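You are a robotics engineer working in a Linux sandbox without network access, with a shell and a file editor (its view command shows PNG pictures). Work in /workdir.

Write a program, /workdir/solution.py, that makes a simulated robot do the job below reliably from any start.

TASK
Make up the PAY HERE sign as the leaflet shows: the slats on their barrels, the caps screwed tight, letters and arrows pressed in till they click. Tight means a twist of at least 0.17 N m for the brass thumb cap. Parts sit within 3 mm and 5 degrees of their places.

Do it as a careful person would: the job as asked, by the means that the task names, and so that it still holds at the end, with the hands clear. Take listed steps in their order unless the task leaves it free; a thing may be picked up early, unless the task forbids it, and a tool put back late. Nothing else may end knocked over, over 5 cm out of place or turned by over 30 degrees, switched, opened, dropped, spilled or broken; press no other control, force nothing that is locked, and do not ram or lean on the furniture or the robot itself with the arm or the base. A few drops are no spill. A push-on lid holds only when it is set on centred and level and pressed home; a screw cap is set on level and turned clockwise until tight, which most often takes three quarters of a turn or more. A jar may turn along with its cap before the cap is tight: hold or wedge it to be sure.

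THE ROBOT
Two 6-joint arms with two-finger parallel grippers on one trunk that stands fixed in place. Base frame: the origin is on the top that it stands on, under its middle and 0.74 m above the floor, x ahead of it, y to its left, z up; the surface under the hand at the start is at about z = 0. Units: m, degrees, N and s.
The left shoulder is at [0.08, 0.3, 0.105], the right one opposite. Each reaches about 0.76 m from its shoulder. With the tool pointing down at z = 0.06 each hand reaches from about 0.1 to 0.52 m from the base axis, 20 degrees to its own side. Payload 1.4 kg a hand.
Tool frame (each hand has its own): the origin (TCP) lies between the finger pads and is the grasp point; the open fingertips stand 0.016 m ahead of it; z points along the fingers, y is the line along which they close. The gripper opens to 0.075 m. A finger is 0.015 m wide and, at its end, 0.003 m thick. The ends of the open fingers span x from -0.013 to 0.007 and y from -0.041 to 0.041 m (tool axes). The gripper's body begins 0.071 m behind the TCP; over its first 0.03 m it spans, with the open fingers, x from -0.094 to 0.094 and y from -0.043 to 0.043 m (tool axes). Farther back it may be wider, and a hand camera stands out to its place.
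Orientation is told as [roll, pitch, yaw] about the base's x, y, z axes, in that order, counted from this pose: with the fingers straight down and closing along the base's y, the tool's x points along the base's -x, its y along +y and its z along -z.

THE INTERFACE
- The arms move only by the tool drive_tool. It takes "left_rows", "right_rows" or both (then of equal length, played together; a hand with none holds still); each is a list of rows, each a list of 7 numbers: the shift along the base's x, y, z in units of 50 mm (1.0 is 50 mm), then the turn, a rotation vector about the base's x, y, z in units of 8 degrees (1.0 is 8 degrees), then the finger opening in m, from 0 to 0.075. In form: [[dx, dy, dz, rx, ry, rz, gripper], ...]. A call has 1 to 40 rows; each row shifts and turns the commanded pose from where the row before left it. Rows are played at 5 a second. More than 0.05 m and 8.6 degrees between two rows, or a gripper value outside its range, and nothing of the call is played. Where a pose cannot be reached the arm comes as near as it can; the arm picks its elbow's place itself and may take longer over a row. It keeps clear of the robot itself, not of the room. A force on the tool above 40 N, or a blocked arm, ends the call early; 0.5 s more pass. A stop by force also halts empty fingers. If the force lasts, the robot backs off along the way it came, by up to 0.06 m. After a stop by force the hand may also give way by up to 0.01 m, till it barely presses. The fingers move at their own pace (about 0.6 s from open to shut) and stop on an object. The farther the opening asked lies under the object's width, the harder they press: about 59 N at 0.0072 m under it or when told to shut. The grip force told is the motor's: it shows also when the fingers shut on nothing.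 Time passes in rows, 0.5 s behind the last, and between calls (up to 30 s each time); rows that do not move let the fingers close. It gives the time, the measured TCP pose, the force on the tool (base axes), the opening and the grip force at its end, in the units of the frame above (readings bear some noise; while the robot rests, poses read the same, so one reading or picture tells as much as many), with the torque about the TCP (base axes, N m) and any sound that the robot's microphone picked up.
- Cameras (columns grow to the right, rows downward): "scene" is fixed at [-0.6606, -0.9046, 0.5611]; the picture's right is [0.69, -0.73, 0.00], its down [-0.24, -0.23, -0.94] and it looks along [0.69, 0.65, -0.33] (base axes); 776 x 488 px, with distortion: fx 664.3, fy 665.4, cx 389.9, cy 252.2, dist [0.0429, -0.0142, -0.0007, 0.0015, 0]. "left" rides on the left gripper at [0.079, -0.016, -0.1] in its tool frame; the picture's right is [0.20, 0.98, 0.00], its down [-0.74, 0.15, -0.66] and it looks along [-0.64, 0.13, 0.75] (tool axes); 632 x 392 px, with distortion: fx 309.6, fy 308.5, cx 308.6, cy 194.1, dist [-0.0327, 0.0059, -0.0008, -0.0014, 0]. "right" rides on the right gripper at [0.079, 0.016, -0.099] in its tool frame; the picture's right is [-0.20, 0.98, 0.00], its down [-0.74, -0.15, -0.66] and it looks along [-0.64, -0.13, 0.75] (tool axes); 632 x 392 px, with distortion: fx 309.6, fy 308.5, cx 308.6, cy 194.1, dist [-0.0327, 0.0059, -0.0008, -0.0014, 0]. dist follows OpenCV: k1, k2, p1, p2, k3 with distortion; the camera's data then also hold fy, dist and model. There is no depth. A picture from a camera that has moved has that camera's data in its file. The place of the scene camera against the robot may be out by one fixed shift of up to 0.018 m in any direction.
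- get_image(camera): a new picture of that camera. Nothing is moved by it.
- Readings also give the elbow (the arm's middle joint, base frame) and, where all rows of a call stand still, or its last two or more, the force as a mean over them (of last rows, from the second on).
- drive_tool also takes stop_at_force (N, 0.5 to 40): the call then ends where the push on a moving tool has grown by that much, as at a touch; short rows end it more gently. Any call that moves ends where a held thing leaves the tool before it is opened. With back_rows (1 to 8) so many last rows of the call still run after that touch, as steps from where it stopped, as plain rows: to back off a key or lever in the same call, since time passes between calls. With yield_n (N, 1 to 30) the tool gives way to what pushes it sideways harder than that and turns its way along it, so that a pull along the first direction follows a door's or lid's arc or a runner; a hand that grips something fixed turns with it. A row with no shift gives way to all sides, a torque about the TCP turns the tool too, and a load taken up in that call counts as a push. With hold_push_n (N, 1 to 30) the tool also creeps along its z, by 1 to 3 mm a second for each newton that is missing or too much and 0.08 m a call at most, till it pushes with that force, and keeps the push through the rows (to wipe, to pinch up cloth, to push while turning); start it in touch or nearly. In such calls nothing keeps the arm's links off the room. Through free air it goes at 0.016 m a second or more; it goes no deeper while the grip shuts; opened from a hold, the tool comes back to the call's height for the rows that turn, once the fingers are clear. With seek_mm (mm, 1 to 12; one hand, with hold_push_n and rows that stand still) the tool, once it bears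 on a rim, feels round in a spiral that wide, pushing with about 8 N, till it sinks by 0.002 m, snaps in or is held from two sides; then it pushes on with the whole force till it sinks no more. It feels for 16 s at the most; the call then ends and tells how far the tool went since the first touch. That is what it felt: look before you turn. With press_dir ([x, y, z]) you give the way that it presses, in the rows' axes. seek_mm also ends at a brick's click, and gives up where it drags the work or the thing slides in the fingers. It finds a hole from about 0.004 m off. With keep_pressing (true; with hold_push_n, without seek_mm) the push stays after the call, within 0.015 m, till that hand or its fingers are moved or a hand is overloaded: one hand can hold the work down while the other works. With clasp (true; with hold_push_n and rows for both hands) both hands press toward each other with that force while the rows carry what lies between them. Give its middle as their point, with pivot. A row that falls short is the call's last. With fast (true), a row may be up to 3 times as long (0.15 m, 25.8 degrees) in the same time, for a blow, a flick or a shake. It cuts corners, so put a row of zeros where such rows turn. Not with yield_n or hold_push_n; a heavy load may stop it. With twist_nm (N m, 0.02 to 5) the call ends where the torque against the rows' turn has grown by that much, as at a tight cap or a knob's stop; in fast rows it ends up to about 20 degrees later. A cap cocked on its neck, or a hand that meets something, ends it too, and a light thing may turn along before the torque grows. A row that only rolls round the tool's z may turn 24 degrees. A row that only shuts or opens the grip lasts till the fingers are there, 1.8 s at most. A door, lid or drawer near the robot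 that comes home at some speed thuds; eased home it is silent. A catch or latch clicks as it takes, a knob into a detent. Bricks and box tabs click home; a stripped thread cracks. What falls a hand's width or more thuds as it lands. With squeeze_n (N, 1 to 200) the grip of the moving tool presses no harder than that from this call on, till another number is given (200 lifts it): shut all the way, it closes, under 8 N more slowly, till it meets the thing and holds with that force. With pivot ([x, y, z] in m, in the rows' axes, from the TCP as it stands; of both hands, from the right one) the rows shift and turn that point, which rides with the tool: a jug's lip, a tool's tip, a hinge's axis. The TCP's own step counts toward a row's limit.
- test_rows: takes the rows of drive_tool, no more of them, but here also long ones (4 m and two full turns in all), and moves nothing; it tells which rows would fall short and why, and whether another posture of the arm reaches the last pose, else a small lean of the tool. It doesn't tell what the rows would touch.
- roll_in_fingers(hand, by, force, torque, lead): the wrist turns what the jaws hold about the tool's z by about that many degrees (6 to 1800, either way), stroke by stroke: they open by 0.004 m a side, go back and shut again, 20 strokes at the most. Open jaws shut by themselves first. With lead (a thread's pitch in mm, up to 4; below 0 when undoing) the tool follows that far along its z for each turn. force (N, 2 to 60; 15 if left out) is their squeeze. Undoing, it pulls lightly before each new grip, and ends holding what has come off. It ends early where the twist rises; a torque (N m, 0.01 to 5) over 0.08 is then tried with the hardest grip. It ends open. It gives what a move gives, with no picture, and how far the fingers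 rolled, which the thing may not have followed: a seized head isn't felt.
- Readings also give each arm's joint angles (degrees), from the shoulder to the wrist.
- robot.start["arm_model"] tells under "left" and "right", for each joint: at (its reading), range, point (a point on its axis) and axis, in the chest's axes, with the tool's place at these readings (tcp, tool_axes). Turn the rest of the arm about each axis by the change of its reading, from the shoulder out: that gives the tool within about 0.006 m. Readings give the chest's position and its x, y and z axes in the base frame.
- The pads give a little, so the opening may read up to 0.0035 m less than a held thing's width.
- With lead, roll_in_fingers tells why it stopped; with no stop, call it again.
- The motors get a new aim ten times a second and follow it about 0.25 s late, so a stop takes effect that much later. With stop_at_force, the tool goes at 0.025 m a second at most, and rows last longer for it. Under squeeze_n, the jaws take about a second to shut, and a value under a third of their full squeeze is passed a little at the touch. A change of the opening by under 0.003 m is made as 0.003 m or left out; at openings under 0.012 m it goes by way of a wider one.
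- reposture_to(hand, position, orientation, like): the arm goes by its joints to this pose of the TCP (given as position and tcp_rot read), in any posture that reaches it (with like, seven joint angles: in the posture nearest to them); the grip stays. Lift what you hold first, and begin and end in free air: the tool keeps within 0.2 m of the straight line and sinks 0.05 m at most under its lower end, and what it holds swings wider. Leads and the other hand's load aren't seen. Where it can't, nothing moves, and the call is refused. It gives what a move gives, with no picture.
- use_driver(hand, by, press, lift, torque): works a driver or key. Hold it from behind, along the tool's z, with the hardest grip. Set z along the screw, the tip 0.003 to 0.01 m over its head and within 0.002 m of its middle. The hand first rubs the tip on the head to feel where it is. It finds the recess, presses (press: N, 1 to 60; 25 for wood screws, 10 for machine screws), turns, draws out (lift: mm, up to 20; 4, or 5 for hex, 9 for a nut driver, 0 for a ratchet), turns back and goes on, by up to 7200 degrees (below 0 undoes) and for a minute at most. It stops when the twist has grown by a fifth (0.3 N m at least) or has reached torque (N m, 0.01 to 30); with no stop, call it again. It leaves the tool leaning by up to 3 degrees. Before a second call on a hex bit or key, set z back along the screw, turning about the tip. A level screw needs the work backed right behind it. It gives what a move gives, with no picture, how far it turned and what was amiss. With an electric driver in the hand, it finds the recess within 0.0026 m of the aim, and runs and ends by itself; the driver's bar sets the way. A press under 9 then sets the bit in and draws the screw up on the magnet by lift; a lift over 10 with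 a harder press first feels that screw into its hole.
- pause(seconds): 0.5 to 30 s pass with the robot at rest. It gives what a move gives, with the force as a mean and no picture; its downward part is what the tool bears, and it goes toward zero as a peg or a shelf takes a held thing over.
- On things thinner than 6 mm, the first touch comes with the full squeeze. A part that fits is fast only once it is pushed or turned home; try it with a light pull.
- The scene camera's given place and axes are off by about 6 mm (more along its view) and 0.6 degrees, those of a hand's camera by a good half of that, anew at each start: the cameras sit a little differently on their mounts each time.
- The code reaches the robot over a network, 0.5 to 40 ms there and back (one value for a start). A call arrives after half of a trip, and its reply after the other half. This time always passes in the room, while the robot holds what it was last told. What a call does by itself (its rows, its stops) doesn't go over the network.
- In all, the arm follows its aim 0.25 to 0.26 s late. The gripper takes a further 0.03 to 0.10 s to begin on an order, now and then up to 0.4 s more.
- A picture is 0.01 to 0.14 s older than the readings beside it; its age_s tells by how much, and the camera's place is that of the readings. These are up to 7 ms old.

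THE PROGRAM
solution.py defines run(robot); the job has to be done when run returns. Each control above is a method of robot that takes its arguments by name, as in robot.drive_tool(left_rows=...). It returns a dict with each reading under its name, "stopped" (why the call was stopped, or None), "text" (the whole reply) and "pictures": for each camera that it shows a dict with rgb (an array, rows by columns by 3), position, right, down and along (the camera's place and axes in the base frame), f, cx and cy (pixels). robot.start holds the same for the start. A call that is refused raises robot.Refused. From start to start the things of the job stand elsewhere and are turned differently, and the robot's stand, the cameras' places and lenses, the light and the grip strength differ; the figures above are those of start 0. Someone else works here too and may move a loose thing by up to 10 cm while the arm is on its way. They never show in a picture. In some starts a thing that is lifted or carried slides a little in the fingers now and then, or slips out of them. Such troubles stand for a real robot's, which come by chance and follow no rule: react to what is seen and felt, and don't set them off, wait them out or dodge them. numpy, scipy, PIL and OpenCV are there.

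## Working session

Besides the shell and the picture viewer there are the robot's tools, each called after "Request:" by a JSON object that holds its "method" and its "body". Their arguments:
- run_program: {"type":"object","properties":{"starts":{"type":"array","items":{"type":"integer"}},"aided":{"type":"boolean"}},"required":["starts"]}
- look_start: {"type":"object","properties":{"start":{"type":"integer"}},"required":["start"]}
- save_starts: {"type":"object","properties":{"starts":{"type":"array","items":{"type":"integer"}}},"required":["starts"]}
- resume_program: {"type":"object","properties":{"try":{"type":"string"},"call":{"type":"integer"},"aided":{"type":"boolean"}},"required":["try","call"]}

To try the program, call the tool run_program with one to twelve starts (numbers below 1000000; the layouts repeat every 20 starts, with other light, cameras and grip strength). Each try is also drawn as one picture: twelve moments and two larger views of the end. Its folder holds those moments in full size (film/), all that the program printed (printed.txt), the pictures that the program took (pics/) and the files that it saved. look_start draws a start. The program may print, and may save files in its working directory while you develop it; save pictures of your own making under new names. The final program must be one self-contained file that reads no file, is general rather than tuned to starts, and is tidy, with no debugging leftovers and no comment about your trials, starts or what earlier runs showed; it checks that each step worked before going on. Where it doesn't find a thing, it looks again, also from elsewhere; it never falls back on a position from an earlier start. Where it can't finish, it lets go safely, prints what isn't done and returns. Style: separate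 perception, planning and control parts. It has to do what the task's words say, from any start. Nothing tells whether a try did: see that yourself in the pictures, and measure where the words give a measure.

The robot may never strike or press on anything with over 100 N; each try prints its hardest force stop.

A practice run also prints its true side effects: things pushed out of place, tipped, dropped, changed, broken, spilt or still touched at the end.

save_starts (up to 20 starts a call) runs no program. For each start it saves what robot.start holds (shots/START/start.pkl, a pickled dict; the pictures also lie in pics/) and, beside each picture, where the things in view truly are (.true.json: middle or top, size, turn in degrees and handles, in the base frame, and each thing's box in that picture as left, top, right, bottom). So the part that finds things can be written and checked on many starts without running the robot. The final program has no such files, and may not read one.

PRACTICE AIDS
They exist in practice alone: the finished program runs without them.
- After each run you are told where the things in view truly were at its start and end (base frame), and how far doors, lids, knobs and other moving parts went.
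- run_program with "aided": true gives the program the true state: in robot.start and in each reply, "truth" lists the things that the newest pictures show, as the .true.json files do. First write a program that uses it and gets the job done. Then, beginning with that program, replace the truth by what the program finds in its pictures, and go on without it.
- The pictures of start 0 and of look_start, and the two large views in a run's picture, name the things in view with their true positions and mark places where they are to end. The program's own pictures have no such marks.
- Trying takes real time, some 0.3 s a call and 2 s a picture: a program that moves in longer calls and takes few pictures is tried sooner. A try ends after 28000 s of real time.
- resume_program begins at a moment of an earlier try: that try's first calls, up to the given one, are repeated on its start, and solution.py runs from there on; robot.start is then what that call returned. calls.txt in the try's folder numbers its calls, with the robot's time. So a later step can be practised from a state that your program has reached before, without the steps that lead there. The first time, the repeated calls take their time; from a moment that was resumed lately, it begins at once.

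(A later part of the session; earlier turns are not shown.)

```bash
cd /workdir && cat src/40_tracking.py src/45_estimator.py
```

```text
# =====================================================================
# Perception: pictures, and fitting a model's edges to them
# =====================================================================

# Colour mixes that grow as an edge is crossed from the inside out; ANY takes every change.
RED_FALLS, RED_RISES, BLUE_FALLS = (-1, 0, 0), (1, 0, 0), (0, 0, -1)
REDNESS_FALLS, YELLOW_FALLS, ANY = (-0.7, 0.7, 0), (-0.5, -0.2, 0.7), (0, 0, 0)
LIGHT_RISES, LIGHT_FALLS = (0.33, 0.33, 0.33), (-0.33, -0.33, -0.33)
HIDDEN = 9.0


@dataclass
class Edges:
    """Points on a model's edges, with the edge's direction, its outside and its colour change."""
    points: np.ndarray
    along: np.ndarray
    outward: np.ndarray
    mix: np.ndarray

    def __len__(self):
        return len(self.points)

    def __getitem__(self, keep):
        return Edges(self.points[keep], self.along[keep], self.outward[keep], self.mix[keep])

    def mixed(self, mix):
        return Edges(self.points, self.along, self.outward, np.broadcast_to(mix, self.points.shape))

    def facing(self, eye):
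        """Which points have their side face turned to the eye."""
        sight = eye - self.points
        return np.sum(sight * self.outward, axis=1) / norm(sight)

    @staticmethod
    def join(parts):
        return Edges(*(np.vstack([getattr(p, name) for p in parts]) for name in ("points", "along", "outward", "mix")))


def line_edges(start, end, outward, spacing, mix, margin=0.0012):
    length = norm(end - start)
    margin = min(margin, length / 2)
    count = max(1, int((length - 2 * margin) / spacing + 1))
    along = (end - start) / length
    points = start + along * (margin + (np.arange(count)[:, None] + 0.5) / count * (length - 2 * margin))
    return Edges(points, *(np.tile(v, (count, 1)).astype(float) for v in (along, outward, mix)))


def ring_edges(ring, z, spacing, mix, margin=0.0012):
    ring = at_height(ring, z)
    return Edges.join([line_edges(a, b, np.cross(b - a, (0, 0, 1)) / norm(b - a), spacing, mix, margin)
                       for a, b in zip(ring, np.roll(ring, -1, axis=0))])


def circle_edges(centre, z, radius, count, mix):
    outward = at_height(circle(1.0, count), 0)
    return Edges(outward * radius + (*centre, z), np.cross((0, 0, 1), outward), outward, np.tile(mix, (count, 1)))


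def cylinder_sides(centre, top, bottom, radius, eye, mix):
    sight = eye[:2] - centre
    spread_angle = np.arccos(min(1.0, radius / max(norm(sight), 1e-6)))
    sides = []
    for sign in (-1, 1):
        outward = rz(np.arctan2(sight[1], sight[0]) + sign * spread_angle)[:, 0]
        sides.append(line_edges(outward * radius + (*centre, top), outward * radius + (*centre, bottom),
                                outward, 0.002, mix))
    return Edges.join(sides)


LETTER_EDGES = {kind: Edges.join([ring_edges(ring, 0, 0.0022, BLUE_FALLS) for ring in rings])
                for kind, rings in OUTLINES.items()}
SLAT_RIM = ring_edges(footprint("oak"), 0, 0.008, ANY, 0.003)
SLAT_HOLES = {slat: Edges.join([circle_edges(c, 0, PEG_HOLE_RADIUS, 8, RED_RISES) for c in peg_holes(slat)]
                               + [circle_edges((x, 0), 0, END_HOLE_RADIUS, 14, RED_RISES) for x in (-STUD_X, STUD_X)])
              for slat in SLATS}
PLATE_RIM = ring_edges(footprint("plate"), 0, 0.008, RED_RISES, 0.003)
TOP_MARKS = [np.array([(-5.3, 71.8), (5.3, 71.8), (0, 82.8)]) * MM + (x, 0) for x in (-0.0196, 0.0196)]
PLATE_MARKS = Edges.join([ring_edges(mark, 0, 0.002, RED_FALLS, 0.002) for mark in TOP_MARKS])


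@functools.lru_cache(maxsize=None)
def letter_mask(kind):
    mask = np.zeros((120, 120), np.uint8)
    return cv2.fillPoly(mask, [np.round(ring[:, ::-1] * 2000 + 60).astype(np.int32) for ring in OUTLINES[kind]], 1)


def rounded_edges(rim, z, inward, eye):
    """Where the rounded edge at the height z shows as an outline; inward is the way along z into the body."""
    sight = eye - rim.points - (0, 0, z)
    angle = np.arctan2(np.abs(np.sum(sight * rim.outward, axis=1)), sight[:, 2])[:, None]
    shift = (np.cos(angle) - 1) * rim.outward + (1 - np.sin(angle)) * np.array([0, 0, inward])
    return replace(rim, points=rim.points + (0, 0, z) + LETTER_ROUNDING * shift)


def outline_edges(kind, eye):
    """The edges by which a part stands out from whatever lies behind it, as in the fingers."""
    if kind not in LETTERS:
        edges = model_edges(kind, eye)
        return edges.mixed(ANY) if kind in BRASS else edges
    rim = LETTER_EDGES[kind].mixed(REDNESS_FALLS if kind == "arrow" else ANY)
    side_pixels = rim.facing(eye) * LETTER_BODY * 310 / norm(eye)
    top, foot = rounded_edges(rim, 0, -1, eye), rounded_edges(rim, -LETTER_BODY, 1, eye)
    sight = (eye - foot.points)[:, :2] / (eye[2] + LETTER_BODY)
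    way = (foot.points + rim.outward * 0.0012)[:, :2] + sight * np.linspace(0.2, 1.1, 5)[:, None, None] * LETTER_BODY
    cells = np.clip(np.round(way * 2000 + 60).astype(int), 0, 119)
    free = ~letter_mask(kind)[cells[..., 0], cells[..., 1]].any(axis=0)
    return Edges.join([top[side_pixels < 0.3], foot[free & (side_pixels > 3)]])


def model_edges(kind, eye):
    """The edges of a part that show from the point eye, given in the part's axes."""
    if kind == "arrow":
        rim = LETTER_EDGES[kind]
        facing = rim.facing(eye)
        foot = Edges(rim.points - (0, 0, LETTER_BODY), rim.along, rim.outward, rim.mix)
        return Edges.join([rim[facing < -0.02].mixed(REDNESS_FALLS), rim[facing > 0.15].mixed(RED_FALLS),
                           foot[facing > 0.15].mixed(REDNESS_FALLS)])
    if kind in LETTERS:
        return LETTER_EDGES[kind]
    if kind in BRASS:
        radius, bevel = (BARREL_RADIUS, 0) if kind == "barrel" else (CAP_RADIUS, 0.0006)
        rim = circle_edges((0, 0), -bevel, radius - bevel / 2, 36, YELLOW_FALLS)
        foot = circle_edges((0, 0), bevel / 2 - HEIGHT[kind], radius, 36, YELLOW_FALLS)
        parts = [rim[rim.facing(eye) < 0], foot[foot.facing(eye) > 0.05],
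                 cylinder_sides(np.zeros(2), -bevel, -HEIGHT[kind], radius, eye, YELLOW_FALLS)]
        if kind == "barrel":
            parts += [circle_edges((0, 0), 0, BORE_RADIUS, 20, RED_RISES), rim[rim.facing(eye) > 0.15].mixed(RED_FALLS)]
        return Edges.join(parts)
    if kind in SLATS:
        facing = SLAT_RIM.facing(eye)
        against_top = YELLOW_FALLS if kind == "oak" else ANY
        return Edges.join([SLAT_HOLES[kind], SLAT_RIM[facing < -0.01].mixed(against_top),
                           SLAT_RIM[facing > 0.45].mixed(RED_FALLS)])
    facing = PLATE_RIM.facing(eye)
    studs = [circle_edges(c, STUD_LENGTH, STUD_RADIUS - 0.0009, 12, BLUE_FALLS) for c in STUDS]
    return Edges.join([PLATE_RIM[facing < -0.01], PLATE_RIM[facing > 0.45].mixed((0, -1, 0)), PLATE_MARKS] + studs)


def finger_edges(eye, opening):
    """The outline of both fingers, in the tool's axes."""
    parts = []
    for side in (-1, 1):
        outer = finger_points(FINGER_OUTER, side, opening)
        pad_shows = (eye[1] - side * opening / 2) * side < 0
        inner = finger_points(FINGER_BACK if pad_shows else FINGER_FRONT, side, opening)
        parts += [line_edges(a, b, (0, side, 0), 0.002, LIGHT_RISES, 0.002) for a, b in zip(outer[:2], outer[1:3])]
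        if opening > 0.008:
            parts += [line_edges(a, b, (0, -side, 0), 0.003, LIGHT_RISES, 0.003) for a, b in zip(inner, inner[1:])]
        tip = finger_points([(FINGER_OUTER[0] + FINGER_FRONT[0]) / 2] * 3, side, opening)
        parts.append(Edges(tip, *(np.tile(v, (3, 1)) for v in ((0, 1.0, 0), (0, 0, 1.0), LIGHT_RISES))))
    edges = Edges.join(parts)
    return edges[edges.points[:, 2] > -0.045]


class View:
    """A hand camera's picture, with the arm's readings at that moment."""

    def __init__(self, hand, picture, opening, lag=0.0):
        self.hand, self.opening, self.lag = hand, opening, lag
        self.rgb = np.asarray(picture["rgb"], np.uint8)
        self.focal = np.array([picture["f"], picture.get("fy", picture["f"])])
        self.centre = np.array([picture["cx"], picture["cy"]])
        self.dist = np.array(picture.get("dist", np.zeros(5)), float)
        axes = Rotation.from_matrix(np.c_[picture["right"], picture["down"], picture["along"]]).as_matrix()
        self.camera = pose(axes, picture["position"])   # as read; replaced by the estimate
        self.q = inverse(hand, self.camera @ inv(CAMERA_MOUNT[hand]))
        self.mount = CAMERA_MOUNT[hand]
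        self.white = np.full(3, 150.0, np.float32)   # the table's colour

    def colours(self, blur):
        """The picture with the table's colour as 1."""
        return cv2.GaussianBlur(self.rgb / self.white, (0, 0), blur)

    @functools.lru_cache(maxsize=2)
    def slopes(self):
        smooth = self.colours(0.8) * 150
        return [cv2.Sobel(smooth, cv2.CV_32F, 1 - k, k, scale=1 / 8) for k in (0, 1)]

    @property
    def tool(self):
        return self.camera @ inv(self.mount)

    def project(self, points):
        """Pixels for points in the camera's axes; those far outside the picture stay outside."""
        depth = np.maximum(points[..., 2], 0.005)
        x, y = points[..., 0] / depth, points[..., 1] / depth
        k1, k2, p1, p2 = self.dist[:4]
        r2 = np.minimum(x * x + y * y, 3.0)
        radial = 1 + k1 * r2 + k2 * r2 * r2
        xc, yc = np.clip(x, -2, 2), np.clip(y, -2, 2)
        u = x * radial + 2 * p1 * xc * yc + p2 * (r2 + 2 * xc * xc)
        v = y * radial + p1 * (r2 + 2 * yc * yc) + 2 * p2 * xc * yc
        return np.stack([u, v], axis=-1) * self.focal + self.centre

    def pixels(self, points):
        return self.project(apply(inv(self.camera), points))

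    def ground(self, pixels, z):
        """The points at the height z that lie behind these pixels."""
        K = np.array([[self.focal[0], 0, self.centre[0]], [0, self.focal[1], self.centre[1]], [0, 0, 1]])
        plane = cv2.undistortPoints(np.asarray(pixels, float).reshape(-1, 1, 2), K, self.dist)[:, 0]
        rays = at_height(plane, 1) @ self.camera[:3, :3].T
        return self.camera[:3, 3] + rays * ((z - self.camera[2, 3]) / np.minimum(rays[:, 2], -0.05))[:, None]

    @staticmethod
    def sample(image, pixels, method=cv2.INTER_LINEAR, outside=0.0):
        """The image's values at an array of pixels."""
        grid = pixels.reshape(-1, 2).astype(np.float32)
        count = len(grid)
        grid = np.vstack([grid, np.zeros((1024 - count % 1024, 2), np.float32)]).reshape(-1, 1024, 2)
        values = cv2.remap(image, grid, None, method, borderValue=outside)
        return values.reshape(-1, *image.shape[2:])[:count].reshape(pixels.shape[:-1] + image.shape[2:])

    def shows(self, cover, inside):
        """Which of these points, given in the camera's axes, nothing hides."""
        height = inside @ self.camera[2, :3] + self.camera[2, 3]
        over = self.sample(cover, self.project(inside), cv2.INTER_NEAREST, HIDDEN)
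        return (over < height + 0.002) & (inside[..., 2] > 0.02)

    def change(self, pixels, normals, mix):
        """How fast the colour mix grows along the normals."""
        slope = sum(self.sample(image, pixels) * normals[..., k:k + 1] for k, image in enumerate(self.slopes()))
        return np.where(np.any(mix, axis=-1), np.sum(slope * mix, axis=-1), 0.5 * norm(slope))

    def blot(self, cover, inside, height, grow):
        if inside[:, 2].min() > 0.01:
            hull = cv2.convexHull(np.clip(self.project(inside), -3000, 3000).round().astype(np.int32))
            cv2.fillConvexPoly(cover, hull, height)
            cv2.polylines(cover, [hull], True, height, 2 * grow + 1)

    def cover(self, bodies=(), grow=3):
        """For each pixel, the height of what stands in front: the gripper or one of these clouds of points."""
        cover = np.full(self.rgb.shape[:2], HIDDEN, np.float32)
        cover[3:-3, 3:-3] = -1
        for body in sorted(bodies, key=lambda points: points[:, 2].max()):
            self.blot(cover, apply(inv(self.camera), body), float(body[:, 2].max()), grow)
        cover[:3] = cover[-3:] = cover[:, :3] = cover[:, -3:] = HIDDEN
        tip = np.vstack([FINGER_OUTER[:2], FINGER_FRONT[:2], FINGER_BACK[:2]])
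        root = np.vstack([FINGER_OUTER[1:], FINGER_FRONT[1:], FINGER_BACK[1:]])
        half = max(0.048, self.opening / 2 + 0.026)
        rack = [(x, y, z) for x in (0.0, 0.009) for y in (-half, half) for z in (-0.060, -0.09)]
        for piece in [finger_points(piece, side, self.opening) for piece in (tip, root) for side in (-1, 1)] + [rack]:
            self.blot(cover, apply(inv(self.mount), piece), HIDDEN, grow)
        return cover

    def trace(self, edges, X):
        """The pixels of a model's edges and their outward normals, for its pose X in the camera."""
        pixels = self.project(apply(X, edges.points))
        along = self.project(apply(X, edges.points + edges.along * 1e-4)) - pixels
        outward = self.project(apply(X, edges.points + edges.outward * 1e-4)) - pixels
        normals = along[:, ::-1] * (1, -1) / np.maximum(norm(along), 1e-9)[:, None]
        return pixels, normals * np.where(np.sum(normals * outward, axis=1) < 0, -1, 1)[:, None]


@dataclass
class Fit:
    """A model's pose in the camera; the picture alone says weight @ change + misfit = 0."""
    X: np.ndarray
    weight: np.ndarray
    misfit: np.ndarray
    found: float      # share of the visible edge points that were met
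    shown: float      # share of the edge points that are visible
    count: int
    scatter: float    # pixels
    strain: float     # how much picture and prior disagree


def edge_search(view, pixels, normals, mix, reach):
    """Offsets along the normals to the nearest clear edges, and their strengths."""
    offsets = np.arange(-reach - 0.5, reach + 0.6, 0.5)
    lines = pixels[:, None] + normals[:, None] * offsets[:, None]
    aside = normals[:, None, ::-1] * (1, -1)
    slope = sum(view.change(lines + k * aside, normals[:, None], mix[:, None]) for k in (-1, 0, 1)) / 3
    before, here, after = slope[:, :-2], slope[:, 1:-1], slope[:, 2:]
    merit = np.where((here >= before) & (here > after), np.sqrt(np.maximum(here, 0)), 0)
    best = np.argmax(merit * np.exp(-0.5 * (offsets[1:-1] / reach) ** 2), axis=1)
    rows = np.arange(len(best))
    last = len(offsets) - 1
    low, peak, high = (slope[rows, np.clip(best + k, 0, last)] for k in (-1, 1, 3))
    fine = np.clip(0.5 * (low - high) / np.minimum(low - 2 * peak + high, -1e-6), -0.5, 0.5)
    return offsets[best + 1] + fine, merit[rows, best] ** 2


def fit_edges(view, edges_from, start, sigma, cover, reaches=(6, 3, 2, 1.5), prior=None):
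    """Fits a model to the picture from the pose start; prior and sigma say what is known without it."""
    X, prior = start, start if prior is None else prior
    belief = np.diag(1 / sigma) if np.ndim(sigma) == 1 else np.linalg.cholesky(np.linalg.inv(sigma)).T
    belief = np.block([[belief, np.zeros((6, 1))], [np.zeros((1, 6)), 1 / 0.2]])
    for reach in reaches:
        edges = edges_from(inv(X)[:3, 3])
        pixels, normals = view.trace(edges, X)
        seen = view.shows(cover, apply(X, edges.points))
        if seen.sum() < 10:
            return None
        edges, pixels, normals = edges[seen], pixels[seen], normals[seen]
        offset, strength = edge_search(view, pixels, normals, edges.mix, reach)
        clear = np.clip((strength - 0.8) / 2.5, 0, 1)
        target = pixels + normals * offset[:, None]
        noise = 0.25 * np.sqrt(max(1.0, clear.sum() / 40))
        bloom = 0.0
        for width in (reach, max(0.5 * reach, 0.9), max(0.35 * reach, 0.8)):
            inside = apply(X, edges.points)
            residual = np.sum(normals * (view.project(inside) - target), axis=1) + bloom
            pull = normals * view.focal / inside[:, 2:]
            pull = np.c_[pull, -np.sum(pull * inside[:, :2], axis=1) / inside[:, 2]] @ X[:3, :3]
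            w = np.sqrt(clear) * np.clip(1 - (residual / (1.5 * width)) ** 2, 0, 1) / noise
            J = np.c_[pull, np.cross(edges.points, pull), np.ones(len(w))] * w[:, None]
            off = np.r_[difference(prior, X), bloom]
            change = -np.linalg.solve(J.T @ J + belief.T @ belief, J.T @ (residual * w) + belief.T @ belief @ off)
            X, bloom = X @ step(change[:6]), bloom + change[6]
    residual = residual + (J @ change) / np.maximum(w, 1e-9)
    rows = np.vstack([np.c_[J[:, 6], J[:, :6], residual * w], np.r_[belief[6, 6], np.zeros(6), belief[6, 6] * bloom]])
    reduced = np.linalg.qr(rows, mode="r")[1:7, 1:]
    met = (clear > 0.2) & (np.abs(residual) < 0.9)
    scatter = float(np.sqrt(np.mean(residual[met] ** 2))) if met.any() else 9.0
    strain = float(np.sum(reduced[:, 6] ** 2) + np.sum((belief[:6, :6] @ difference(prior, X)) ** 2))
    return Fit(X, reduced[:, :6], reduced[:, 6], float(met.mean()), float(seen.mean()), int(met.sum()), scatter, strain)


def best_match(view, edges_from, candidates, cover, soft=5.0):
    """The candidate pose (in the camera) whose edges meet the picture's best, and its score from 0 to 1."""
    candidates = np.asarray(candidates)
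    edges = edges_from(inv(candidates[len(candidates) // 2])[:3, 3])
    edges = edges[::max(1, len(edges) // 70)]
    turns, shifts = candidates[:, :3, :3].transpose(0, 2, 1), candidates[:, None, :3, 3]
    pixels, along, outward = (view.project(p @ turns + shifts) for p in (
        edges.points, edges.points + edges.along * 1e-4, edges.points + edges.outward * 1e-4))
    normals = (along - pixels)[..., ::-1] * (1, -1)
    normals /= np.maximum(norm(normals), 1e-9)[..., None]
    normals *= np.sign(np.sum(normals * (outward - pixels), axis=-1))[..., None]
    seen = view.shows(cover, edges.points @ turns + shifts)
    merit = np.clip(np.tanh(view.change(pixels, normals, edges.mix) / soft), -0.3, 1)
    score = np.sum(merit * seen, axis=1) / np.maximum(seen.sum(axis=1), max(8, 0.7 * seen.sum(axis=1).max()))
    return candidates[np.argmax(score)], float(score.max())


def jiggled(T, shift, pace, yaws=(0.0,)):
    """Poses on a grid round T, shifted in its own plane and turned about its own z."""
    steps = np.arange(-round(shift / pace), round(shift / pace) + 1) * pace
    turned = np.array([T @ pose(rz(yaw)) for yaw in yaws])
    poses = np.repeat(turned[None], len(steps) ** 2, axis=0)
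    poses[:, :, :3, 3] += (np.array(list(itertools.product(steps, steps))) @ T[:3, :2].T)[:, None]
    return poses.reshape(-1, 4, 4)


# =====================================================================
# Perception: where the hands, the plate and the slats truly are
#
# The readings come from the motors and are off by some degrees. A Kalman
# filter learns each arm's errors from pictures of the plate and the slats.
# =====================================================================

OFFSETS, PLAY, SAG, MOUNT, STAND, DRIFT = slice(0, 6), 6, slice(7, 10), slice(10, 16), slice(16, 22), slice(22, 28)
ARM_SPREAD = np.r_[np.array([0.6, 0.7, 0.5, 2.5, 1.5, 2.2, 0.06, 0.2, 0.1, 0.3]) * DEG, spread(1.8, 3.6, 0.35, 0.35),
                   np.array([10, 3, 2.5]) * MM, np.array([0.4, 1.0, 0.1]) * DEG, spread(0.5, 0.5, 0.15, 0.15)]
USUAL_PLAY = 0.12 * DEG
LANDMARKS = ("plate",) + SLATS


class Estimator:
    def __init__(self):
        size = len(ARM_SPREAD)
        self.errors = {hand: np.zeros(size) for hand in HANDS}
        self.poses = {}
        self.place = {hand: slice(i * size, (i + 1) * size) for i, hand in enumerate(HANDS)}
        self.place.update({name: slice(2 * size + 6 * i, 2 * size + 6 * i + 6) for i, name in enumerate(LANDMARKS)})
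        self.P = np.diag(np.r_[ARM_SPREAD, ARM_SPREAD, np.zeros(6 * len(LANDMARKS))] ** 2)
        self.last_q = {}

    @staticmethod
    def _joint_errors(q, lag, errors):
        result = np.zeros(q.shape) + errors[OFFSETS]
        result[..., 0] -= (USUAL_PLAY + errors[PLAY]) * lag
        result[..., 1:4] += errors[SAG] * (np.sin(np.cumsum(q[..., 1:4], axis=-1) - (0, ELBOW_BEND, 0)) - (0, 1, 0))
        return result

    @staticmethod
    def _stand(hand, errors):
        return pose(None, BASE[hand]) @ step(errors[STAND]) @ pose(None, -BASE[hand])

    def tool(self, hand, q, lag, errors=None):
        """The true pose of the tool at the joint readings q."""
        errors = self.errors[hand] if errors is None else errors
        return self._stand(hand, errors) @ forward(hand, q + self._joint_errors(q, lag, errors)) @ step(errors[DRIFT])

    def joints(self, hand, T, lag=0.0):
        """The joint readings at which the tool truly has the pose T, or an array of poses."""
        errors = self.errors[hand]
        q = inverse(hand, inv(self._stand(hand, errors)) @ T @ inv(step(errors[DRIFT])))
        return q - self._joint_errors(q - errors[OFFSETS], lag, errors)

    def mount(self, hand, errors=None):
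        return CAMERA_MOUNT[hand] @ step((self.errors[hand] if errors is None else errors)[MOUNT])

    def camera(self, view, errors=None):
        return self.tool(view.hand, view.q, view.lag, errors) @ self.mount(view.hand, errors)

    def refresh(self, view):
        view.camera, view.mount = self.camera(view), self.mount(view.hand)

    def admit(self, view):
        """Takes up a new picture: what the model leaves unexplained fades with the way gone."""
        way = norm(view.q - self.last_q.get(view.hand, view.q))
        self.last_q[view.hand] = view.q
        kept = 0.85 * np.exp(-way / (25 * DEG))
        drift = np.arange(len(self.P))[self.place[view.hand]][DRIFT]
        self.errors[view.hand][DRIFT] *= kept
        self.P[drift] *= kept
        self.P[:, drift] *= kept
        self.P[drift, drift] += (1 - kept ** 2) * ARM_SPREAD[DRIFT] ** 2
        self.refresh(view)

    def put(self, name, T, sigma):
        """Sets a landmark anew."""
        self.poses[name] = T
        self.P[self.place[name]] = self.P[:, self.place[name]] = 0
        self.loosen(name, sigma)

    def loosen(self, name, sigma):
        self.P[self.place[name], self.place[name]] += np.diag(sigma ** 2)

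    def _predict(self, view, name):
        """A landmark's pose in the camera (the fingers', for name None) and its derivative by the state."""
        H = np.zeros((6, len(self.P)))
        arm = H[:, self.place[view.hand]]
        if name is None:
            X = inv(self.mount(view.hand))
            arm[:, MOUNT] = -adjoint(inv(X))
            return X, H
        camera = self.camera(view)
        X = inv(camera) @ self.poses[name]
        for k, nudge in enumerate(np.eye(len(ARM_SPREAD)) * 1e-6):
            D = inv(camera) @ self.camera(view, self.errors[view.hand] + nudge)
            arm[:, k] = np.array([*D[:3, 3], D[2, 1], D[0, 2], D[1, 0]]) / 1e-6
        H = -adjoint(inv(X)) @ H
        H[:, self.place[name]] = np.eye(6)
        return X, H

    def expect(self, view, name):
        """The expected pose in the camera, with its covariance."""
        X, H = self._predict(view, name)
        return X, H @ self.P @ H.T + np.eye(6) * 1e-10

    def surprise(self, view, name, fit):
        X, covariance = self.expect(view, name)
        miss = fit.weight @ difference(fit.X, X) + fit.misfit
        return float(miss @ np.linalg.solve(fit.weight @ covariance @ fit.weight.T + np.eye(6), miss))

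    def observe(self, view, name, fit):
        taken = np.zeros(len(self.P))
        for _ in range(2):
            X, H = self._predict(view, name)
            H = fit.weight @ H
            gain = self.P @ H.T @ np.linalg.inv(H @ self.P @ H.T + np.eye(6))
            change = gain @ (H @ taken - fit.weight @ difference(fit.X, X) - fit.misfit) - taken
            taken += change
            for hand in HANDS:
                self.errors[hand] += change[self.place[hand]]
            for mark in self.poses:
                self.poses[mark] = self.poses[mark] @ step(change[self.place[mark]])
        rest = np.eye(len(self.P)) - gain @ H
        self.P = rest @ self.P @ rest.T + gain @ gain.T
        self.refresh(view)
```

```bash
cd /workdir && cat src/50_finding.py src/55_world.py
```

```text
# =====================================================================
# Perception: finding things without knowing where they are
# =====================================================================

def disc(diameter):
    size = int(diameter) // 2 * 2 + 1
    return cv2.getStructuringElement(cv2.MORPH_ELLIPSE, (size, size))


@dataclass
class Grid:
    """A level raster; rows run along x and columns along y."""
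    corner: np.ndarray
    shape: tuple
    pace: float

    def points(self, z):
        cells = np.moveaxis(np.indices(self.shape), 0, -1) * self.pace + self.corner
        return np.dstack([cells, np.full(self.shape, z)])

    def cells(self, points):
        return np.round((np.asarray(points)[..., :2] - self.corner) / self.pace).astype(int)

    def value(self, image, points):
        cells = np.clip(self.cells(np.nan_to_num(points)), 0, np.array(self.shape) - 1)
        return image[cells[..., 0], cells[..., 1]]

    def hull(self, points, margin=0.0):
        """The mask of the cells under the points' hull."""
        mask = np.zeros(self.shape, np.uint8)
        outline = cv2.convexHull(self.cells(points)[:, ::-1].astype(np.int32))
        cv2.fillConvexPoly(mask, outline, 1)
        cv2.polylines(mask, [outline], True, 1, int(2 * margin / self.pace) + 1)
        return mask > 0


BENCH = Grid(np.array([-0.15, -0.9]), (240, 450), 0.004)
FINE = Grid(BENCH.corner, (480, 900), 0.002)


def steep(view, points):
    """Which points the camera looks down on, from not too far."""
    sight = view.camera[:3, 3] - points
    return (sight[..., 2] > 0.5 * norm(sight)) & (norm(sight) < 0.55)


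def from_above(view, image, grid, z, cover):
    """The image laid out on the grid at the height z, and where it is known."""
    points = grid.points(z)
    inside = apply(inv(view.camera), points)
    return view.sample(image, view.project(inside)), view.shows(cover, inside) & steep(view, points)


def table_colour(views):
    """The commonest pale colour ahead of the robot."""
    ahead = Grid(np.array([0.1, -0.5]), (40, 100), 0.01)
    colours = np.vstack([colour[known] for colour, known in (
        from_above(view, view.rgb, ahead, 0, view.cover(grow=6)) for view in views)]).astype(np.float32) + 1
    pale = colours[colours.max(axis=1) < 1.45 * colours.min(axis=1)]
    return np.median(pale[pale[:, 1] > 0.7 * np.percentile(pale[:, 1], 75)], axis=0)


def dark_spots(view, cover, z):
    """Where on a top at the height z there are small black discs."""
    red = view.colours(0.7)[..., 0]
    around = cv2.morphologyEx(red, cv2.MORPH_OPEN, disc(3))
    around = cv2.morphologyEx(around, cv2.MORPH_CLOSE, disc(np.clip(4.5 / (view.camera[2, 3] - z), 11, 41)))
    dark = ((red < 0.62 * around) & (around > 0.35)).astype(np.uint8)
    _, _, stats, centres = cv2.connectedComponentsWithStats(dark)
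    width, height, area = stats[1:, 2:].T
    good = (area >= 4) & (area > 0.5 * width * height) & (width < 2.5 * height) & (height < 2.5 * width)
    if not good.any():
        return np.zeros((0, 2))
    points = view.ground(centres[1:][good], z)
    return points[steep(view, points) & view.shows(cover, apply(inv(view.camera), points)), :2]


def slat_guesses(slat, spots, count=3):
    """Poses that lay the slat's holes on the most spots, each as x, y, yaw and scale."""
    holes = np.vstack([peg_holes(slat), [(-STUD_X, 0), (STUD_X, 0)]]) @ (1, 1j)
    spots = spots[:90] @ (1, 1j)
    a, b = np.triu_indices(len(holes), 1)
    i, j = np.nonzero(np.abs(np.abs(spots[:, None] - spots) - 0.11) < 0.06)
    factor = (spots[j] - spots[i])[:, None] / (holes[b] - holes[a])
    pair, model = np.nonzero(np.abs(np.abs(factor) - 1) < 0.08)
    factor = factor[pair, model]
    origin = spots[i[pair]] - factor * holes[a[model]]
    if not len(origin):
        return []
    laid = origin[:, None] + factor[:, None] * holes
    miss, nearest = cKDTree(np.c_[spots.real, spots.imag]).query(np.dstack([laid.real, laid.imag]),
                                                                 distance_upper_bound=0.003)
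    merit = np.clip(1 - (miss / 0.004) ** 2, 0, 1).sum(axis=1)
    guesses = []
    while len(guesses) < count and merit.max() > 4.2:
        best = np.argmax(merit)
        met = np.isfinite(miss[best])
        turned, middle = np.polyfit(holes[met], spots[nearest[best, met]], 1)
        guesses.append((middle.real, middle.imag, np.angle(turned), abs(turned)))
        merit[(np.abs(origin - middle) < 0.01) & (np.abs(factor - turned) < 0.2)] = merit[best] = 0
    return guesses


def find_slat(view, slat, cover, z=SLAT_SIZE[2]):
    """The slat's fit in this picture, found by the pattern of its holes."""
    eye = view.camera[:3, 3]
    for x, y, yaw, scale in slat_guesses(slat, dark_spots(view, cover, z)):
        T = flat(*(eye + (np.array([x, y, z]) - eye) / scale), yaw)
        fit = fit_edges(view, functools.partial(model_edges, slat), inv(view.camera) @ T, spread(5, 10, 4, 3), cover,
                        (4, 3, 2, 1.5, 1.5))
        if fit and fit.found > 0.7 and fit.shown > 0.3:
            return fit
    return None


def plate_guess(views):
    """The rough pose of the biggest green patch, with its far side as the top."""
    votes = np.zeros(BENCH.shape)
    for view in views:
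        colour, known = from_above(view, view.colours(1.5), BENCH, PLATE_SIZE[2], view.cover())
        green = (colour[..., 1] > 1.25 * colour[..., 0]) & (colour[..., 1] > 0.2)
        votes += known * np.where(green, 1, -0.6)
    patch = cv2.morphologyEx((votes > 0).astype(np.uint8), cv2.MORPH_OPEN, np.ones((2, 2), np.uint8))
    count, labels, stats, _ = cv2.connectedComponentsWithStats(cv2.morphologyEx(patch, cv2.MORPH_CLOSE, disc(5)))
    if count < 2:
        return None
    points = BENCH.points(0)[labels == 1 + np.argmax(stats[1:, cv2.CC_STAT_AREA])][:, :2]
    middle, size, angle = cv2.minAreaRect(points.astype(np.float32))
    if abs(max(size) - PLATE_SIZE[0]) > 0.04 or abs(min(size) - PLATE_SIZE[1]) > 0.04:
        return None
    yaw = angle * DEG + (np.pi / 2 if size[0] < size[1] else 0)
    return flat(*middle, PLATE_SIZE[2], yaw % np.pi - np.pi)


def leaflet_pose(grey):
    """Where the leaflet stands, told by its foot: a long dark line between the table and the paler paper."""
    along = np.linspace(-0.5, 0.5, 40) * (LEAFLET_WIDTH - 0.02)
    ends = [(x, side * (LEAFLET_WIDTH / 2 + inward), -np.sign(inward) / 12) for x in (0.012, 0.02, 0.028)
            for side in (-1, 1) for inward in (-0.02, -0.012, 0.016, 0.024)]
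    pattern = np.array([(x, y, weight / 40) for y in along for x, weight in ((-0.016, 0.6), (-0.004, -2), (0.012, 1.4))] + ends)
    middles = Grid(np.array([0.35, -0.4]), (90, 200), BENCH.pace).points(0)[..., :2].reshape(-1, 2)
    best = (0.15, None)
    for yaw in np.arange(-12, 12.1, 1) * DEG:
        score = BENCH.value(grey, middles[:, None] + pattern[:, :2] @ rz(yaw)[:2, :2].T) @ pattern[:, 2]
        if score.max() > best[0]:
            best = (score.max(), flat(*middles[np.argmax(score)], 0, yaw))
    return best[1]


def leaflet_edges(eye):
    """The leaflet's two sides: of its flat foot if seen from outside, else of its leaning sheet."""
    sides = []
    for side in (-1, 1):
        corner = np.array([0, side * LEAFLET_WIDTH / 2, 0])
        way = (1, 0, 0) if (eye - corner)[1] * side > 0 else (np.sin(LEAFLET_LEAN), 0, np.cos(LEAFLET_LEAN))
        sides.append(line_edges(corner, corner + 0.1 * np.array(way), (0, side, 0), 0.004, LIGHT_FALLS))
    return Edges.join(sides)


def centred_leaflet(views, T):
    """The leaflet's pose, shifted along its foot till its sides meet the pictures'."""
    shifts = np.arange(-0.02, 0.0201, 0.001)
    scores = np.zeros(len(shifts))
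    for view in views:
        cover = view.cover()
        for k, shift in enumerate(shifts):
            X = inv(view.camera) @ T @ flat(0, shift, 0)
            edges = leaflet_edges(inv(X)[:3, 3])
            seen = view.shows(cover, apply(X, edges.points))
            scores[k] += np.sum(seen * np.tanh(view.change(*view.trace(edges, X), edges.mix) / 5))
    return T @ flat(0, shifts[np.argmax(np.convolve(scores, np.ones(3), "same"))], 0)


def fixed_heights(views, flat_things):
    """The height map of what stands on the bench and is no part: boxes, leaflet, letter holder and the robot's feet."""
    total, seen, brown = np.zeros(BENCH.shape), np.zeros(BENCH.shape), np.ones(BENCH.shape, bool)
    for view in views:
        colour, known = from_above(view, view.colours(1.0), BENCH, 0, view.cover(grow=6))
        total, seen = total + known * colour[..., 1], seen + known
        brown &= ~known | (colour[..., 0] > 1.3 * colour[..., 2])
    taken = np.any([BENCH.hull(points, 0.016) for points in flat_things], axis=0)
    brown = cv2.morphologyEx((brown & (seen > 0) & ~taken).astype(np.uint8), cv2.MORPH_CLOSE, disc(3))
    count, labels = cv2.connectedComponents(cv2.morphologyEx(brown, cv2.MORPH_OPEN, np.ones((2, 2), np.uint8)))
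    spots = np.vstack([dark_spots(view, view.cover(), PEGBOARD_HEIGHT) for view in views])
    holes = np.bincount(BENCH.value(labels, spots), minlength=count)
    cells = BENCH.points(0)
    heights = np.zeros(BENCH.shape)
    for label in range(1, count):
        patch = cells[labels == label][:, :2].astype(np.float32)
        area = len(patch) * BENCH.pace ** 2
        if holes[label] > 12 and 0.02 < area < 0.05:
            heights[BENCH.hull(cv2.boxPoints(cv2.minAreaRect(patch)))] = PEGBOARD_HEIGHT
        elif area > 0.003:
            heights[BENCH.hull(patch) if area < 0.07 else labels == label] = BOX_HEIGHT
    grey = np.where((seen > 0) & ~taken & (heights == 0), total / np.maximum(seen, 1), 1.0)
    leaflet = leaflet_pose(np.clip(grey, 0.55, 1.4))
    cells = FINE.points(0)
    heights = BENCH.value(heights, cells).astype(np.float32)
    if leaflet is not None:
        behind, aside, _ = np.moveaxis(apply(inv(centred_leaflet(views, leaflet)), cells), -1, 0)
        under = (behind > -0.004) & (np.abs(aside) < LEAFLET_WIDTH / 2 + 0.001)
        heights[under] = np.minimum(0.02 + behind[under] / np.tan(LEAFLET_LEAN), 0.35)
    for hand in HANDS:
        offset = cells - BASE[hand]
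        heights[(np.abs(offset[..., 0]) < 0.04) & (np.abs(offset[..., 1]) < 0.105)] = 0.004
        heights[norm(offset[..., :2]) < 0.045] = 0.16
    heights[norm(cells[..., :2]) < 0.056] = 0.04
    heights[(cells[..., 0] < 0) & (np.abs(cells[..., 1]) < 0.03)] = 0.06
    return heights


def part_tint(colour, kind):
    """How much each pixel has the colour of this kind of part."""
    red, green, blue = np.moveaxis(colour, -1, 0) + 0.03
    if kind in BRASS:
        return (np.minimum(red, green) - blue) / (green + blue)
    return (red - green) / (red + green) if kind == "arrow" else blue / 2


def part_seeds(view, cover):
    """Points where the picture has a small white, red or brass patch, each with the kinds it may be."""
    colour = view.colours(1.0)
    per_metre = view.focal[0] / max(view.camera[2, 3] - 0.02, 0.1)
    white = tuple(kind for kind in LETTERS if kind != "arrow")
    seeds = []
    for kinds, width, least, contrast in ((white, 0.022, 0.8, 0.085), (("arrow",), 0.045, 0.6, 0.1), (BRASS, 0.042, 0.6, 0.11)):
        tint = part_tint(colour, kinds[0])
        size = int(width * per_metre)
        patches = cv2.morphologyEx(tint, cv2.MORPH_TOPHAT, np.ones((size, size), np.uint8)) > contrast
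        patches &= (cover < HIDDEN) & (tint > {white: 0.5, ("arrow",): 0.19, BRASS: 0.17}[kinds])
        patches = cv2.morphologyEx(patches.astype(np.uint8), cv2.MORPH_OPEN, disc(0.0035 * per_metre))
        _, _, stats, centres = cv2.connectedComponentsWithStats(patches)
        centres = centres[1:][stats[1:, cv2.CC_STAT_AREA] > least * 1e-4 * per_metre ** 2]
        points = view.ground(centres, 0.016) if len(centres) else []
        seeds += [(point, kinds) for point in points if steep(view, point)]
    return seeds


STENCIL, STENCIL_YAWS = Grid(np.full(2, -0.030), (41, 41), 0.0015), np.arange(0, 360, 7.5) * DEG


@functools.lru_cache(maxsize=None)
def stencils(kind):
    """For each yaw, +1 inside the letter and -1 in a band around it."""
    fine = Grid(STENCIL.corner - 0.0005, (123, 123), 0.0005)
    result = []
    for yaw in STENCIL_YAWS:
        shape = np.zeros(fine.shape, np.uint8)
        cv2.fillPoly(shape, [fine.cells(ring @ rz(yaw)[:2, :2].T)[:, ::-1].astype(np.int32) for ring in OUTLINES[kind]], 1)
        signed = 2.0 * shape - cv2.dilate(shape, disc(17))
        result.append(cv2.resize(signed, STENCIL.shape, interpolation=cv2.INTER_AREA).ravel())
    return np.array(result, np.float32)


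def letter_guesses(view, point, kinds, z, count=3):
    """The kinds, places and yaws whose stencils agree best with the picture round this point."""
    patch = Grid(point[:2] + STENCIL.corner - 10 * STENCIL.pace, (61, 61), STENCIL.pace)
    tint = view.sample(part_tint(view.colours(0.8), kinds[0]), view.pixels(patch.points(z)))
    windows = np.lib.stride_tricks.sliding_window_view(tint, STENCIL.shape).reshape(21 * 21, -1).T
    guesses = []
    for kind in kinds:
        signed = stencils(kind)
        weight = np.abs(signed) / np.abs(signed).sum(axis=1, keepdims=True)
        centred = np.sign(signed) - np.sum(weight * np.sign(signed), axis=1, keepdims=True)
        variance = (weight @ windows ** 2 - (weight @ windows) ** 2 + 1e-4) * np.sum(weight * centred ** 2, axis=1)[:, None]
        agreement = (weight * centred) @ windows / np.sqrt(variance)
        for _ in range(2):
            turned, window = np.unravel_index(np.argmax(agreement), agreement.shape)
            middle = point[:2] + (np.array(divmod(window, 21)) - 10) * STENCIL.pace
            guesses.append((float(agreement.max()), kind, *middle, STENCIL_YAWS[turned]))
            agreement[np.abs(wrap(STENCIL_YAWS - STENCIL_YAWS[turned])) < 40 * DEG] = -1
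    guesses.sort(reverse=True)
    return [guess[1:] for guess in guesses[:count] if guess[0] > max(0.5, guesses[0][0] - 0.12)]


def measure(view, kind, guess, cover, shift=0.003, turned=6 * DEG, sigma=None):
    """The pose and fit of a part that lies near the pose guess."""
    edges_from = functools.partial(model_edges, kind)
    expected = inv(view.camera) @ guess
    pace = max(1.3 * norm(expected[:3, 3]) / view.focal[0], shift / 10)
    yaws = (0,) if kind in BRASS else np.linspace(-turned, turned, 2 * int(turned / (3 * DEG)) + 1)
    start, _ = best_match(view, edges_from, inv(view.camera) @ jiggled(guess, shift, pace, yaws), cover)
    if sigma is None:
        sigma = spread(5, 0.6, 3 if kind in LEAN else 0.7, 8)
    fit = fit_edges(view, edges_from, start, sigma, cover, (3, 2, 1.5))
    return (view.camera @ fit.X, fit) if fit else (guess, None)


def quality(fit):
    if fit is None:
        return 0.0
    return fit.found * min(1.0, 0.1 + fit.shown) - 0.3 * max(0.0, fit.scatter - 0.2) - min(0.1, 0.002 * fit.strain)


# =====================================================================
# Perception: the state of the bench
# =====================================================================

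@dataclass(eq=False)
class Slot:
    """A part's place in the finished sign, given in the axes of the plate or of a slat."""
    kind: str
    carrier: str
    offset: np.ndarray
    done: bool = False


@dataclass(eq=False)
class Part:
    kind: str
    pose: np.ndarray
    quality: float = 1.0


def sign_slots():
    """All places of the sign, in the leaflet's order."""
    slots = [Slot("barrel", "plate", flat(*stud, BARREL_HEIGHT)) for stud in STUDS]
    slots += [Slot(slat, "plate", flat(0, ROW_Y[slat], SLAT_TOP)) for slat in SLATS]
    slots += [Slot("cap", "plate", flat(*stud, SLAT_TOP + CAP_HEIGHT)) for stud in STUDS]
    return slots + [Slot(kind, slat, flat(letter_x(slat, i), 0, LETTER_BODY))
                    for slat in SLATS for i, kind in enumerate(ROWS[slat])]


class World:
    def __init__(self):
        self.estimator = Estimator()
        self.slots = sign_slots()
        self.loose = []          # small parts that lie about
        self.lifted = set()      # slats that are not at rest
        self.lost = set()        # landmarks that the last picture should have shown and did not
        self.fixed = np.zeros(FINE.shape, np.float32)
        self.white = {}

    # ----- what is where

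    def place_of(self, slot):
        return self.estimator.poses[slot.carrier] @ slot.offset

    def landmarks(self):
        return [name for name in LANDMARKS if name in self.estimator.poses and name not in self.lifted]

    def bodies(self, without=None):
        """Clouds of points round everything that belongs to the job."""
        poses = self.estimator.poses
        things = [(name, poses[name]) for name in self.landmarks() if name != getattr(without, "kind", None)]
        things += [(part.kind, part.pose) for part in self.loose if part is not without]
        things += [(slot.kind, self.place_of(slot)) for slot in self.slots
                   if slot.done and slot.kind not in SLATS and slot is not without]
        studs = [np.vstack([at_height(circle(STUD_RADIUS, 8, stud), z) for z in (0, STUD_LENGTH)])
                 for stud in STUDS if "plate" in poses]
        return [apply(T, corners(kind)) for kind, T in things] + [apply(poses["plate"], stud) for stud in studs]

    def heights(self, without=None):
        heights = self.fixed.copy()
        for body in self.bodies(without):
            area = FINE.hull(body)
            heights[area] = np.maximum(heights[area], body[:, 2].max())
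        return heights

    def stock(self, kinds):
        """The parts of these kinds that are known to lie about."""
        mounted = {slot.kind for slot in self.slots if slot.done}
        slats = [Part(name, self.estimator.poses[name]) for name in self.landmarks() if name in SLATS and name not in mounted]
        return [part for part in self.loose + slats if part.kind in kinds]

    def floor(self, x, y):
        """The height of the top at this place, and whether it has holes for pegs."""
        floor = float(FINE.value(self.fixed, (x, y)))
        floor = floor if floor < PEGBOARD_HEIGHT + 0.001 else 0.0
        holed = floor > PEGBOARD_HEIGHT - 0.001
        for name in self.landmarks():
            T = self.estimator.poses[name]
            if np.all(np.abs(apply(inv(T), (x, y, 0))[:2]) < footprint(name).max(axis=0)) and T[2, 3] > floor:
                floor, holed = T[2, 3], name in SLATS
        return floor, holed

    def rests(self, kind, x, y, yaw):
        """The poses in which a part may lie at this place."""
        floor, holed = self.floor(x, y)
        poses = [resting(kind, x, y, yaw, floor)]
        if kind in LEAN:
            poses.append(flat(x, y, floor + HEIGHT[kind], yaw))
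        if holed and kind in LETTERS:
            poses.append(flat(x, y, floor + LETTER_BODY, yaw))
        return [moved(T, (x - T[0, 3], y - T[1, 3], 0)) for T in poses]

    # ----- plate and slats

    def set_out(self, views):
        """Learns the arms' errors and the whole bench from the first pictures."""
        estimator = self.estimator
        for hand in HANDS:
            self.white[hand] = table_colour([view for view in views if view.hand == hand])
        for view in views:
            view.white = self.white[view.hand]
            estimator.admit(view)
            self.check_mount(view)
            for slat in SLATS:
                self.find_slat(view, slat)
        self.find_plate(views)
        for view in views:
            estimator.admit(view)
            self.track(view, ("plate",))
        self.fixed = fixed_heights(views, [apply(estimator.poses[name], corners(name)) for name in self.landmarks()])
        for view in views:
            self.spot_parts(view)

    def check_mount(self, view):
        X, covariance = self.estimator.expect(view, None)
        fit = fit_edges(view, functools.partial(finger_edges, opening=view.opening), X, covariance,
                        np.full(view.rgb.shape[:2], -1, np.float32), (10, 6, 3, 2, 1.5))
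        if fit and fit.found > 0.88:
            self.estimator.observe(view, None, replace(fit, weight=fit.weight / 3, misfit=fit.misfit / 3))

    def find_slat(self, view, slat):
        fit = find_slat(view, slat, view.cover())
        if fit is None:
            return False
        if slat not in self.landmarks() or self.estimator.surprise(view, slat, fit) > 80:
            T = view.camera @ fit.X
            self.estimator.put(slat, flat(*T[:2, 3], SLAT_SIZE[2], yaw_of(T)), spread(50, 0.1, 0.03, 10))
            self.lifted.discard(slat)
        self.estimator.observe(view, slat, fit)
        return True

    def find_plate(self, views):
        guess = plate_guess(views)
        if guess is None:
            return False
        marks = [sum(best_match(view, lambda eye: PLATE_MARKS, inv(view.camera) @ jiggled(T, 0.008, 0.001), view.cover())[1] ** 3
                     for view in views) for T in (guess, guess @ pose(rz(np.pi)))]
        self.estimator.put("plate", guess @ pose(rz(np.pi * (marks[1] > 1.5 * marks[0]))), spread(5, 0.1, 0.03, 1.5))
        return True

    def track(self, view, names, held=()):
        """Fits the landmarks where they are expected."""
        cover = view.cover(self.bodies() + list(held), grow=4)
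        self.lost = set()
        for name in names:
            X, covariance = self.estimator.expect(view, name)
            sure = np.sqrt(np.trace(covariance[:3, :3])) < 0.003
            for widen, reaches in ((1, (4, 3, 2, 1.5) if sure else (8, 6, 4, 3, 2, 1.5)), (9, (14, 10, 7, 4, 3, 2, 1.5))):
                slack = np.diag(spread(2, 0, 0, 0.6) ** 2) * (widen - 1)
                fit = fit_edges(view, functools.partial(model_edges, name), X, covariance + slack, cover, reaches)
                if fit is None or fit.count / max(fit.found, 0.01) < 25 and fit.shown < 0.2:
                    break
                log('  track', name, (round(fit.found, 2), round(fit.shown, 2), fit.count), 'sur', round(self.estimator.surprise(view, name, fit)))  #D
                log_fit(view, name, fit.X)  #D
                if fit.found > 0.7:
                    if self.estimator.surprise(view, name, fit) > 50:
                        self.estimator.loosen(name, spread(10, 0.5, 0.2, 3))
                    self.estimator.observe(view, name, fit)
                    break
            else:
                self.lost.add(name)

    def take_in(self, view, holds):
        view.white = self.white[view.hand]
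        self.estimator.admit(view)
        self.track(view, self.landmarks(), [apply(view.tool @ hold.inside, corners(hold.part.kind)) for hold in holds])

    def lift(self, part):
        if part.kind in SLATS:
            self.lifted.add(part.kind)
        else:
            self.loose.remove(part)

    # ----- small parts

    def identify(self, view, point, kinds, cover):
        """The part that explains the patch at this point best."""
        if kinds == BRASS:
            guesses = [(kind, *view.ground(view.pixels(point), HEIGHT[kind] * 0.6 + self.floor(*point[:2])[0])[0, :2], 0.0)
                       for kind in kinds]
        else:
            z = self.rests("E", *point[:2], 0)[-1][2, 3]
            point = view.ground(view.pixels(point), z)[0]
            guesses = [(*guess, z) for guess in letter_guesses(view, point, kinds, z)]
        best = None
        for kind, x, y, yaw, *z in guesses:
            for guess in self.rests(kind, x, y, yaw):
                if z:
                    guess[:3, 3] = view.ground(view.pixels(np.array([x, y, *z])), guess[2, 3])[0]
                T, fit = measure(view, kind, guess, cover, 0.006 if kind in BRASS else 0.003)
                if fit and (best is None or quality(fit) > best.quality):
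                    best = Part(kind, T, quality(fit))
        return best

    def spot_parts(self, view, held=()):
        """Adds the loose parts that this picture shows."""
        cover = view.cover(list(held))
        mounted = [self.place_of(slot) for slot in self.slots if slot.done and slot.kind not in SLATS]
        for point, kinds in part_seeds(view, cover):
            known = [part for part in self.loose if norm(part.pose[:2, 3] - point[:2]) < 0.022 and part.kind in kinds]
            if FINE.value(self.fixed, point) > 0.03 or any(part.quality > 0.96 for part in known):
                continue
            part = self.identify(view, point, kinds, cover)
            if part is None or part.quality < 0.66 or any(gap(T, part.pose) < 0.015 for T in mounted):
                continue
            rivals = [other for other in self.loose if gap(other.pose, part.pose) < 0.018]
            if all(part.quality > other.quality for other in rivals):
                self.loose = [other for other in self.loose if other not in rivals] + [part]
```

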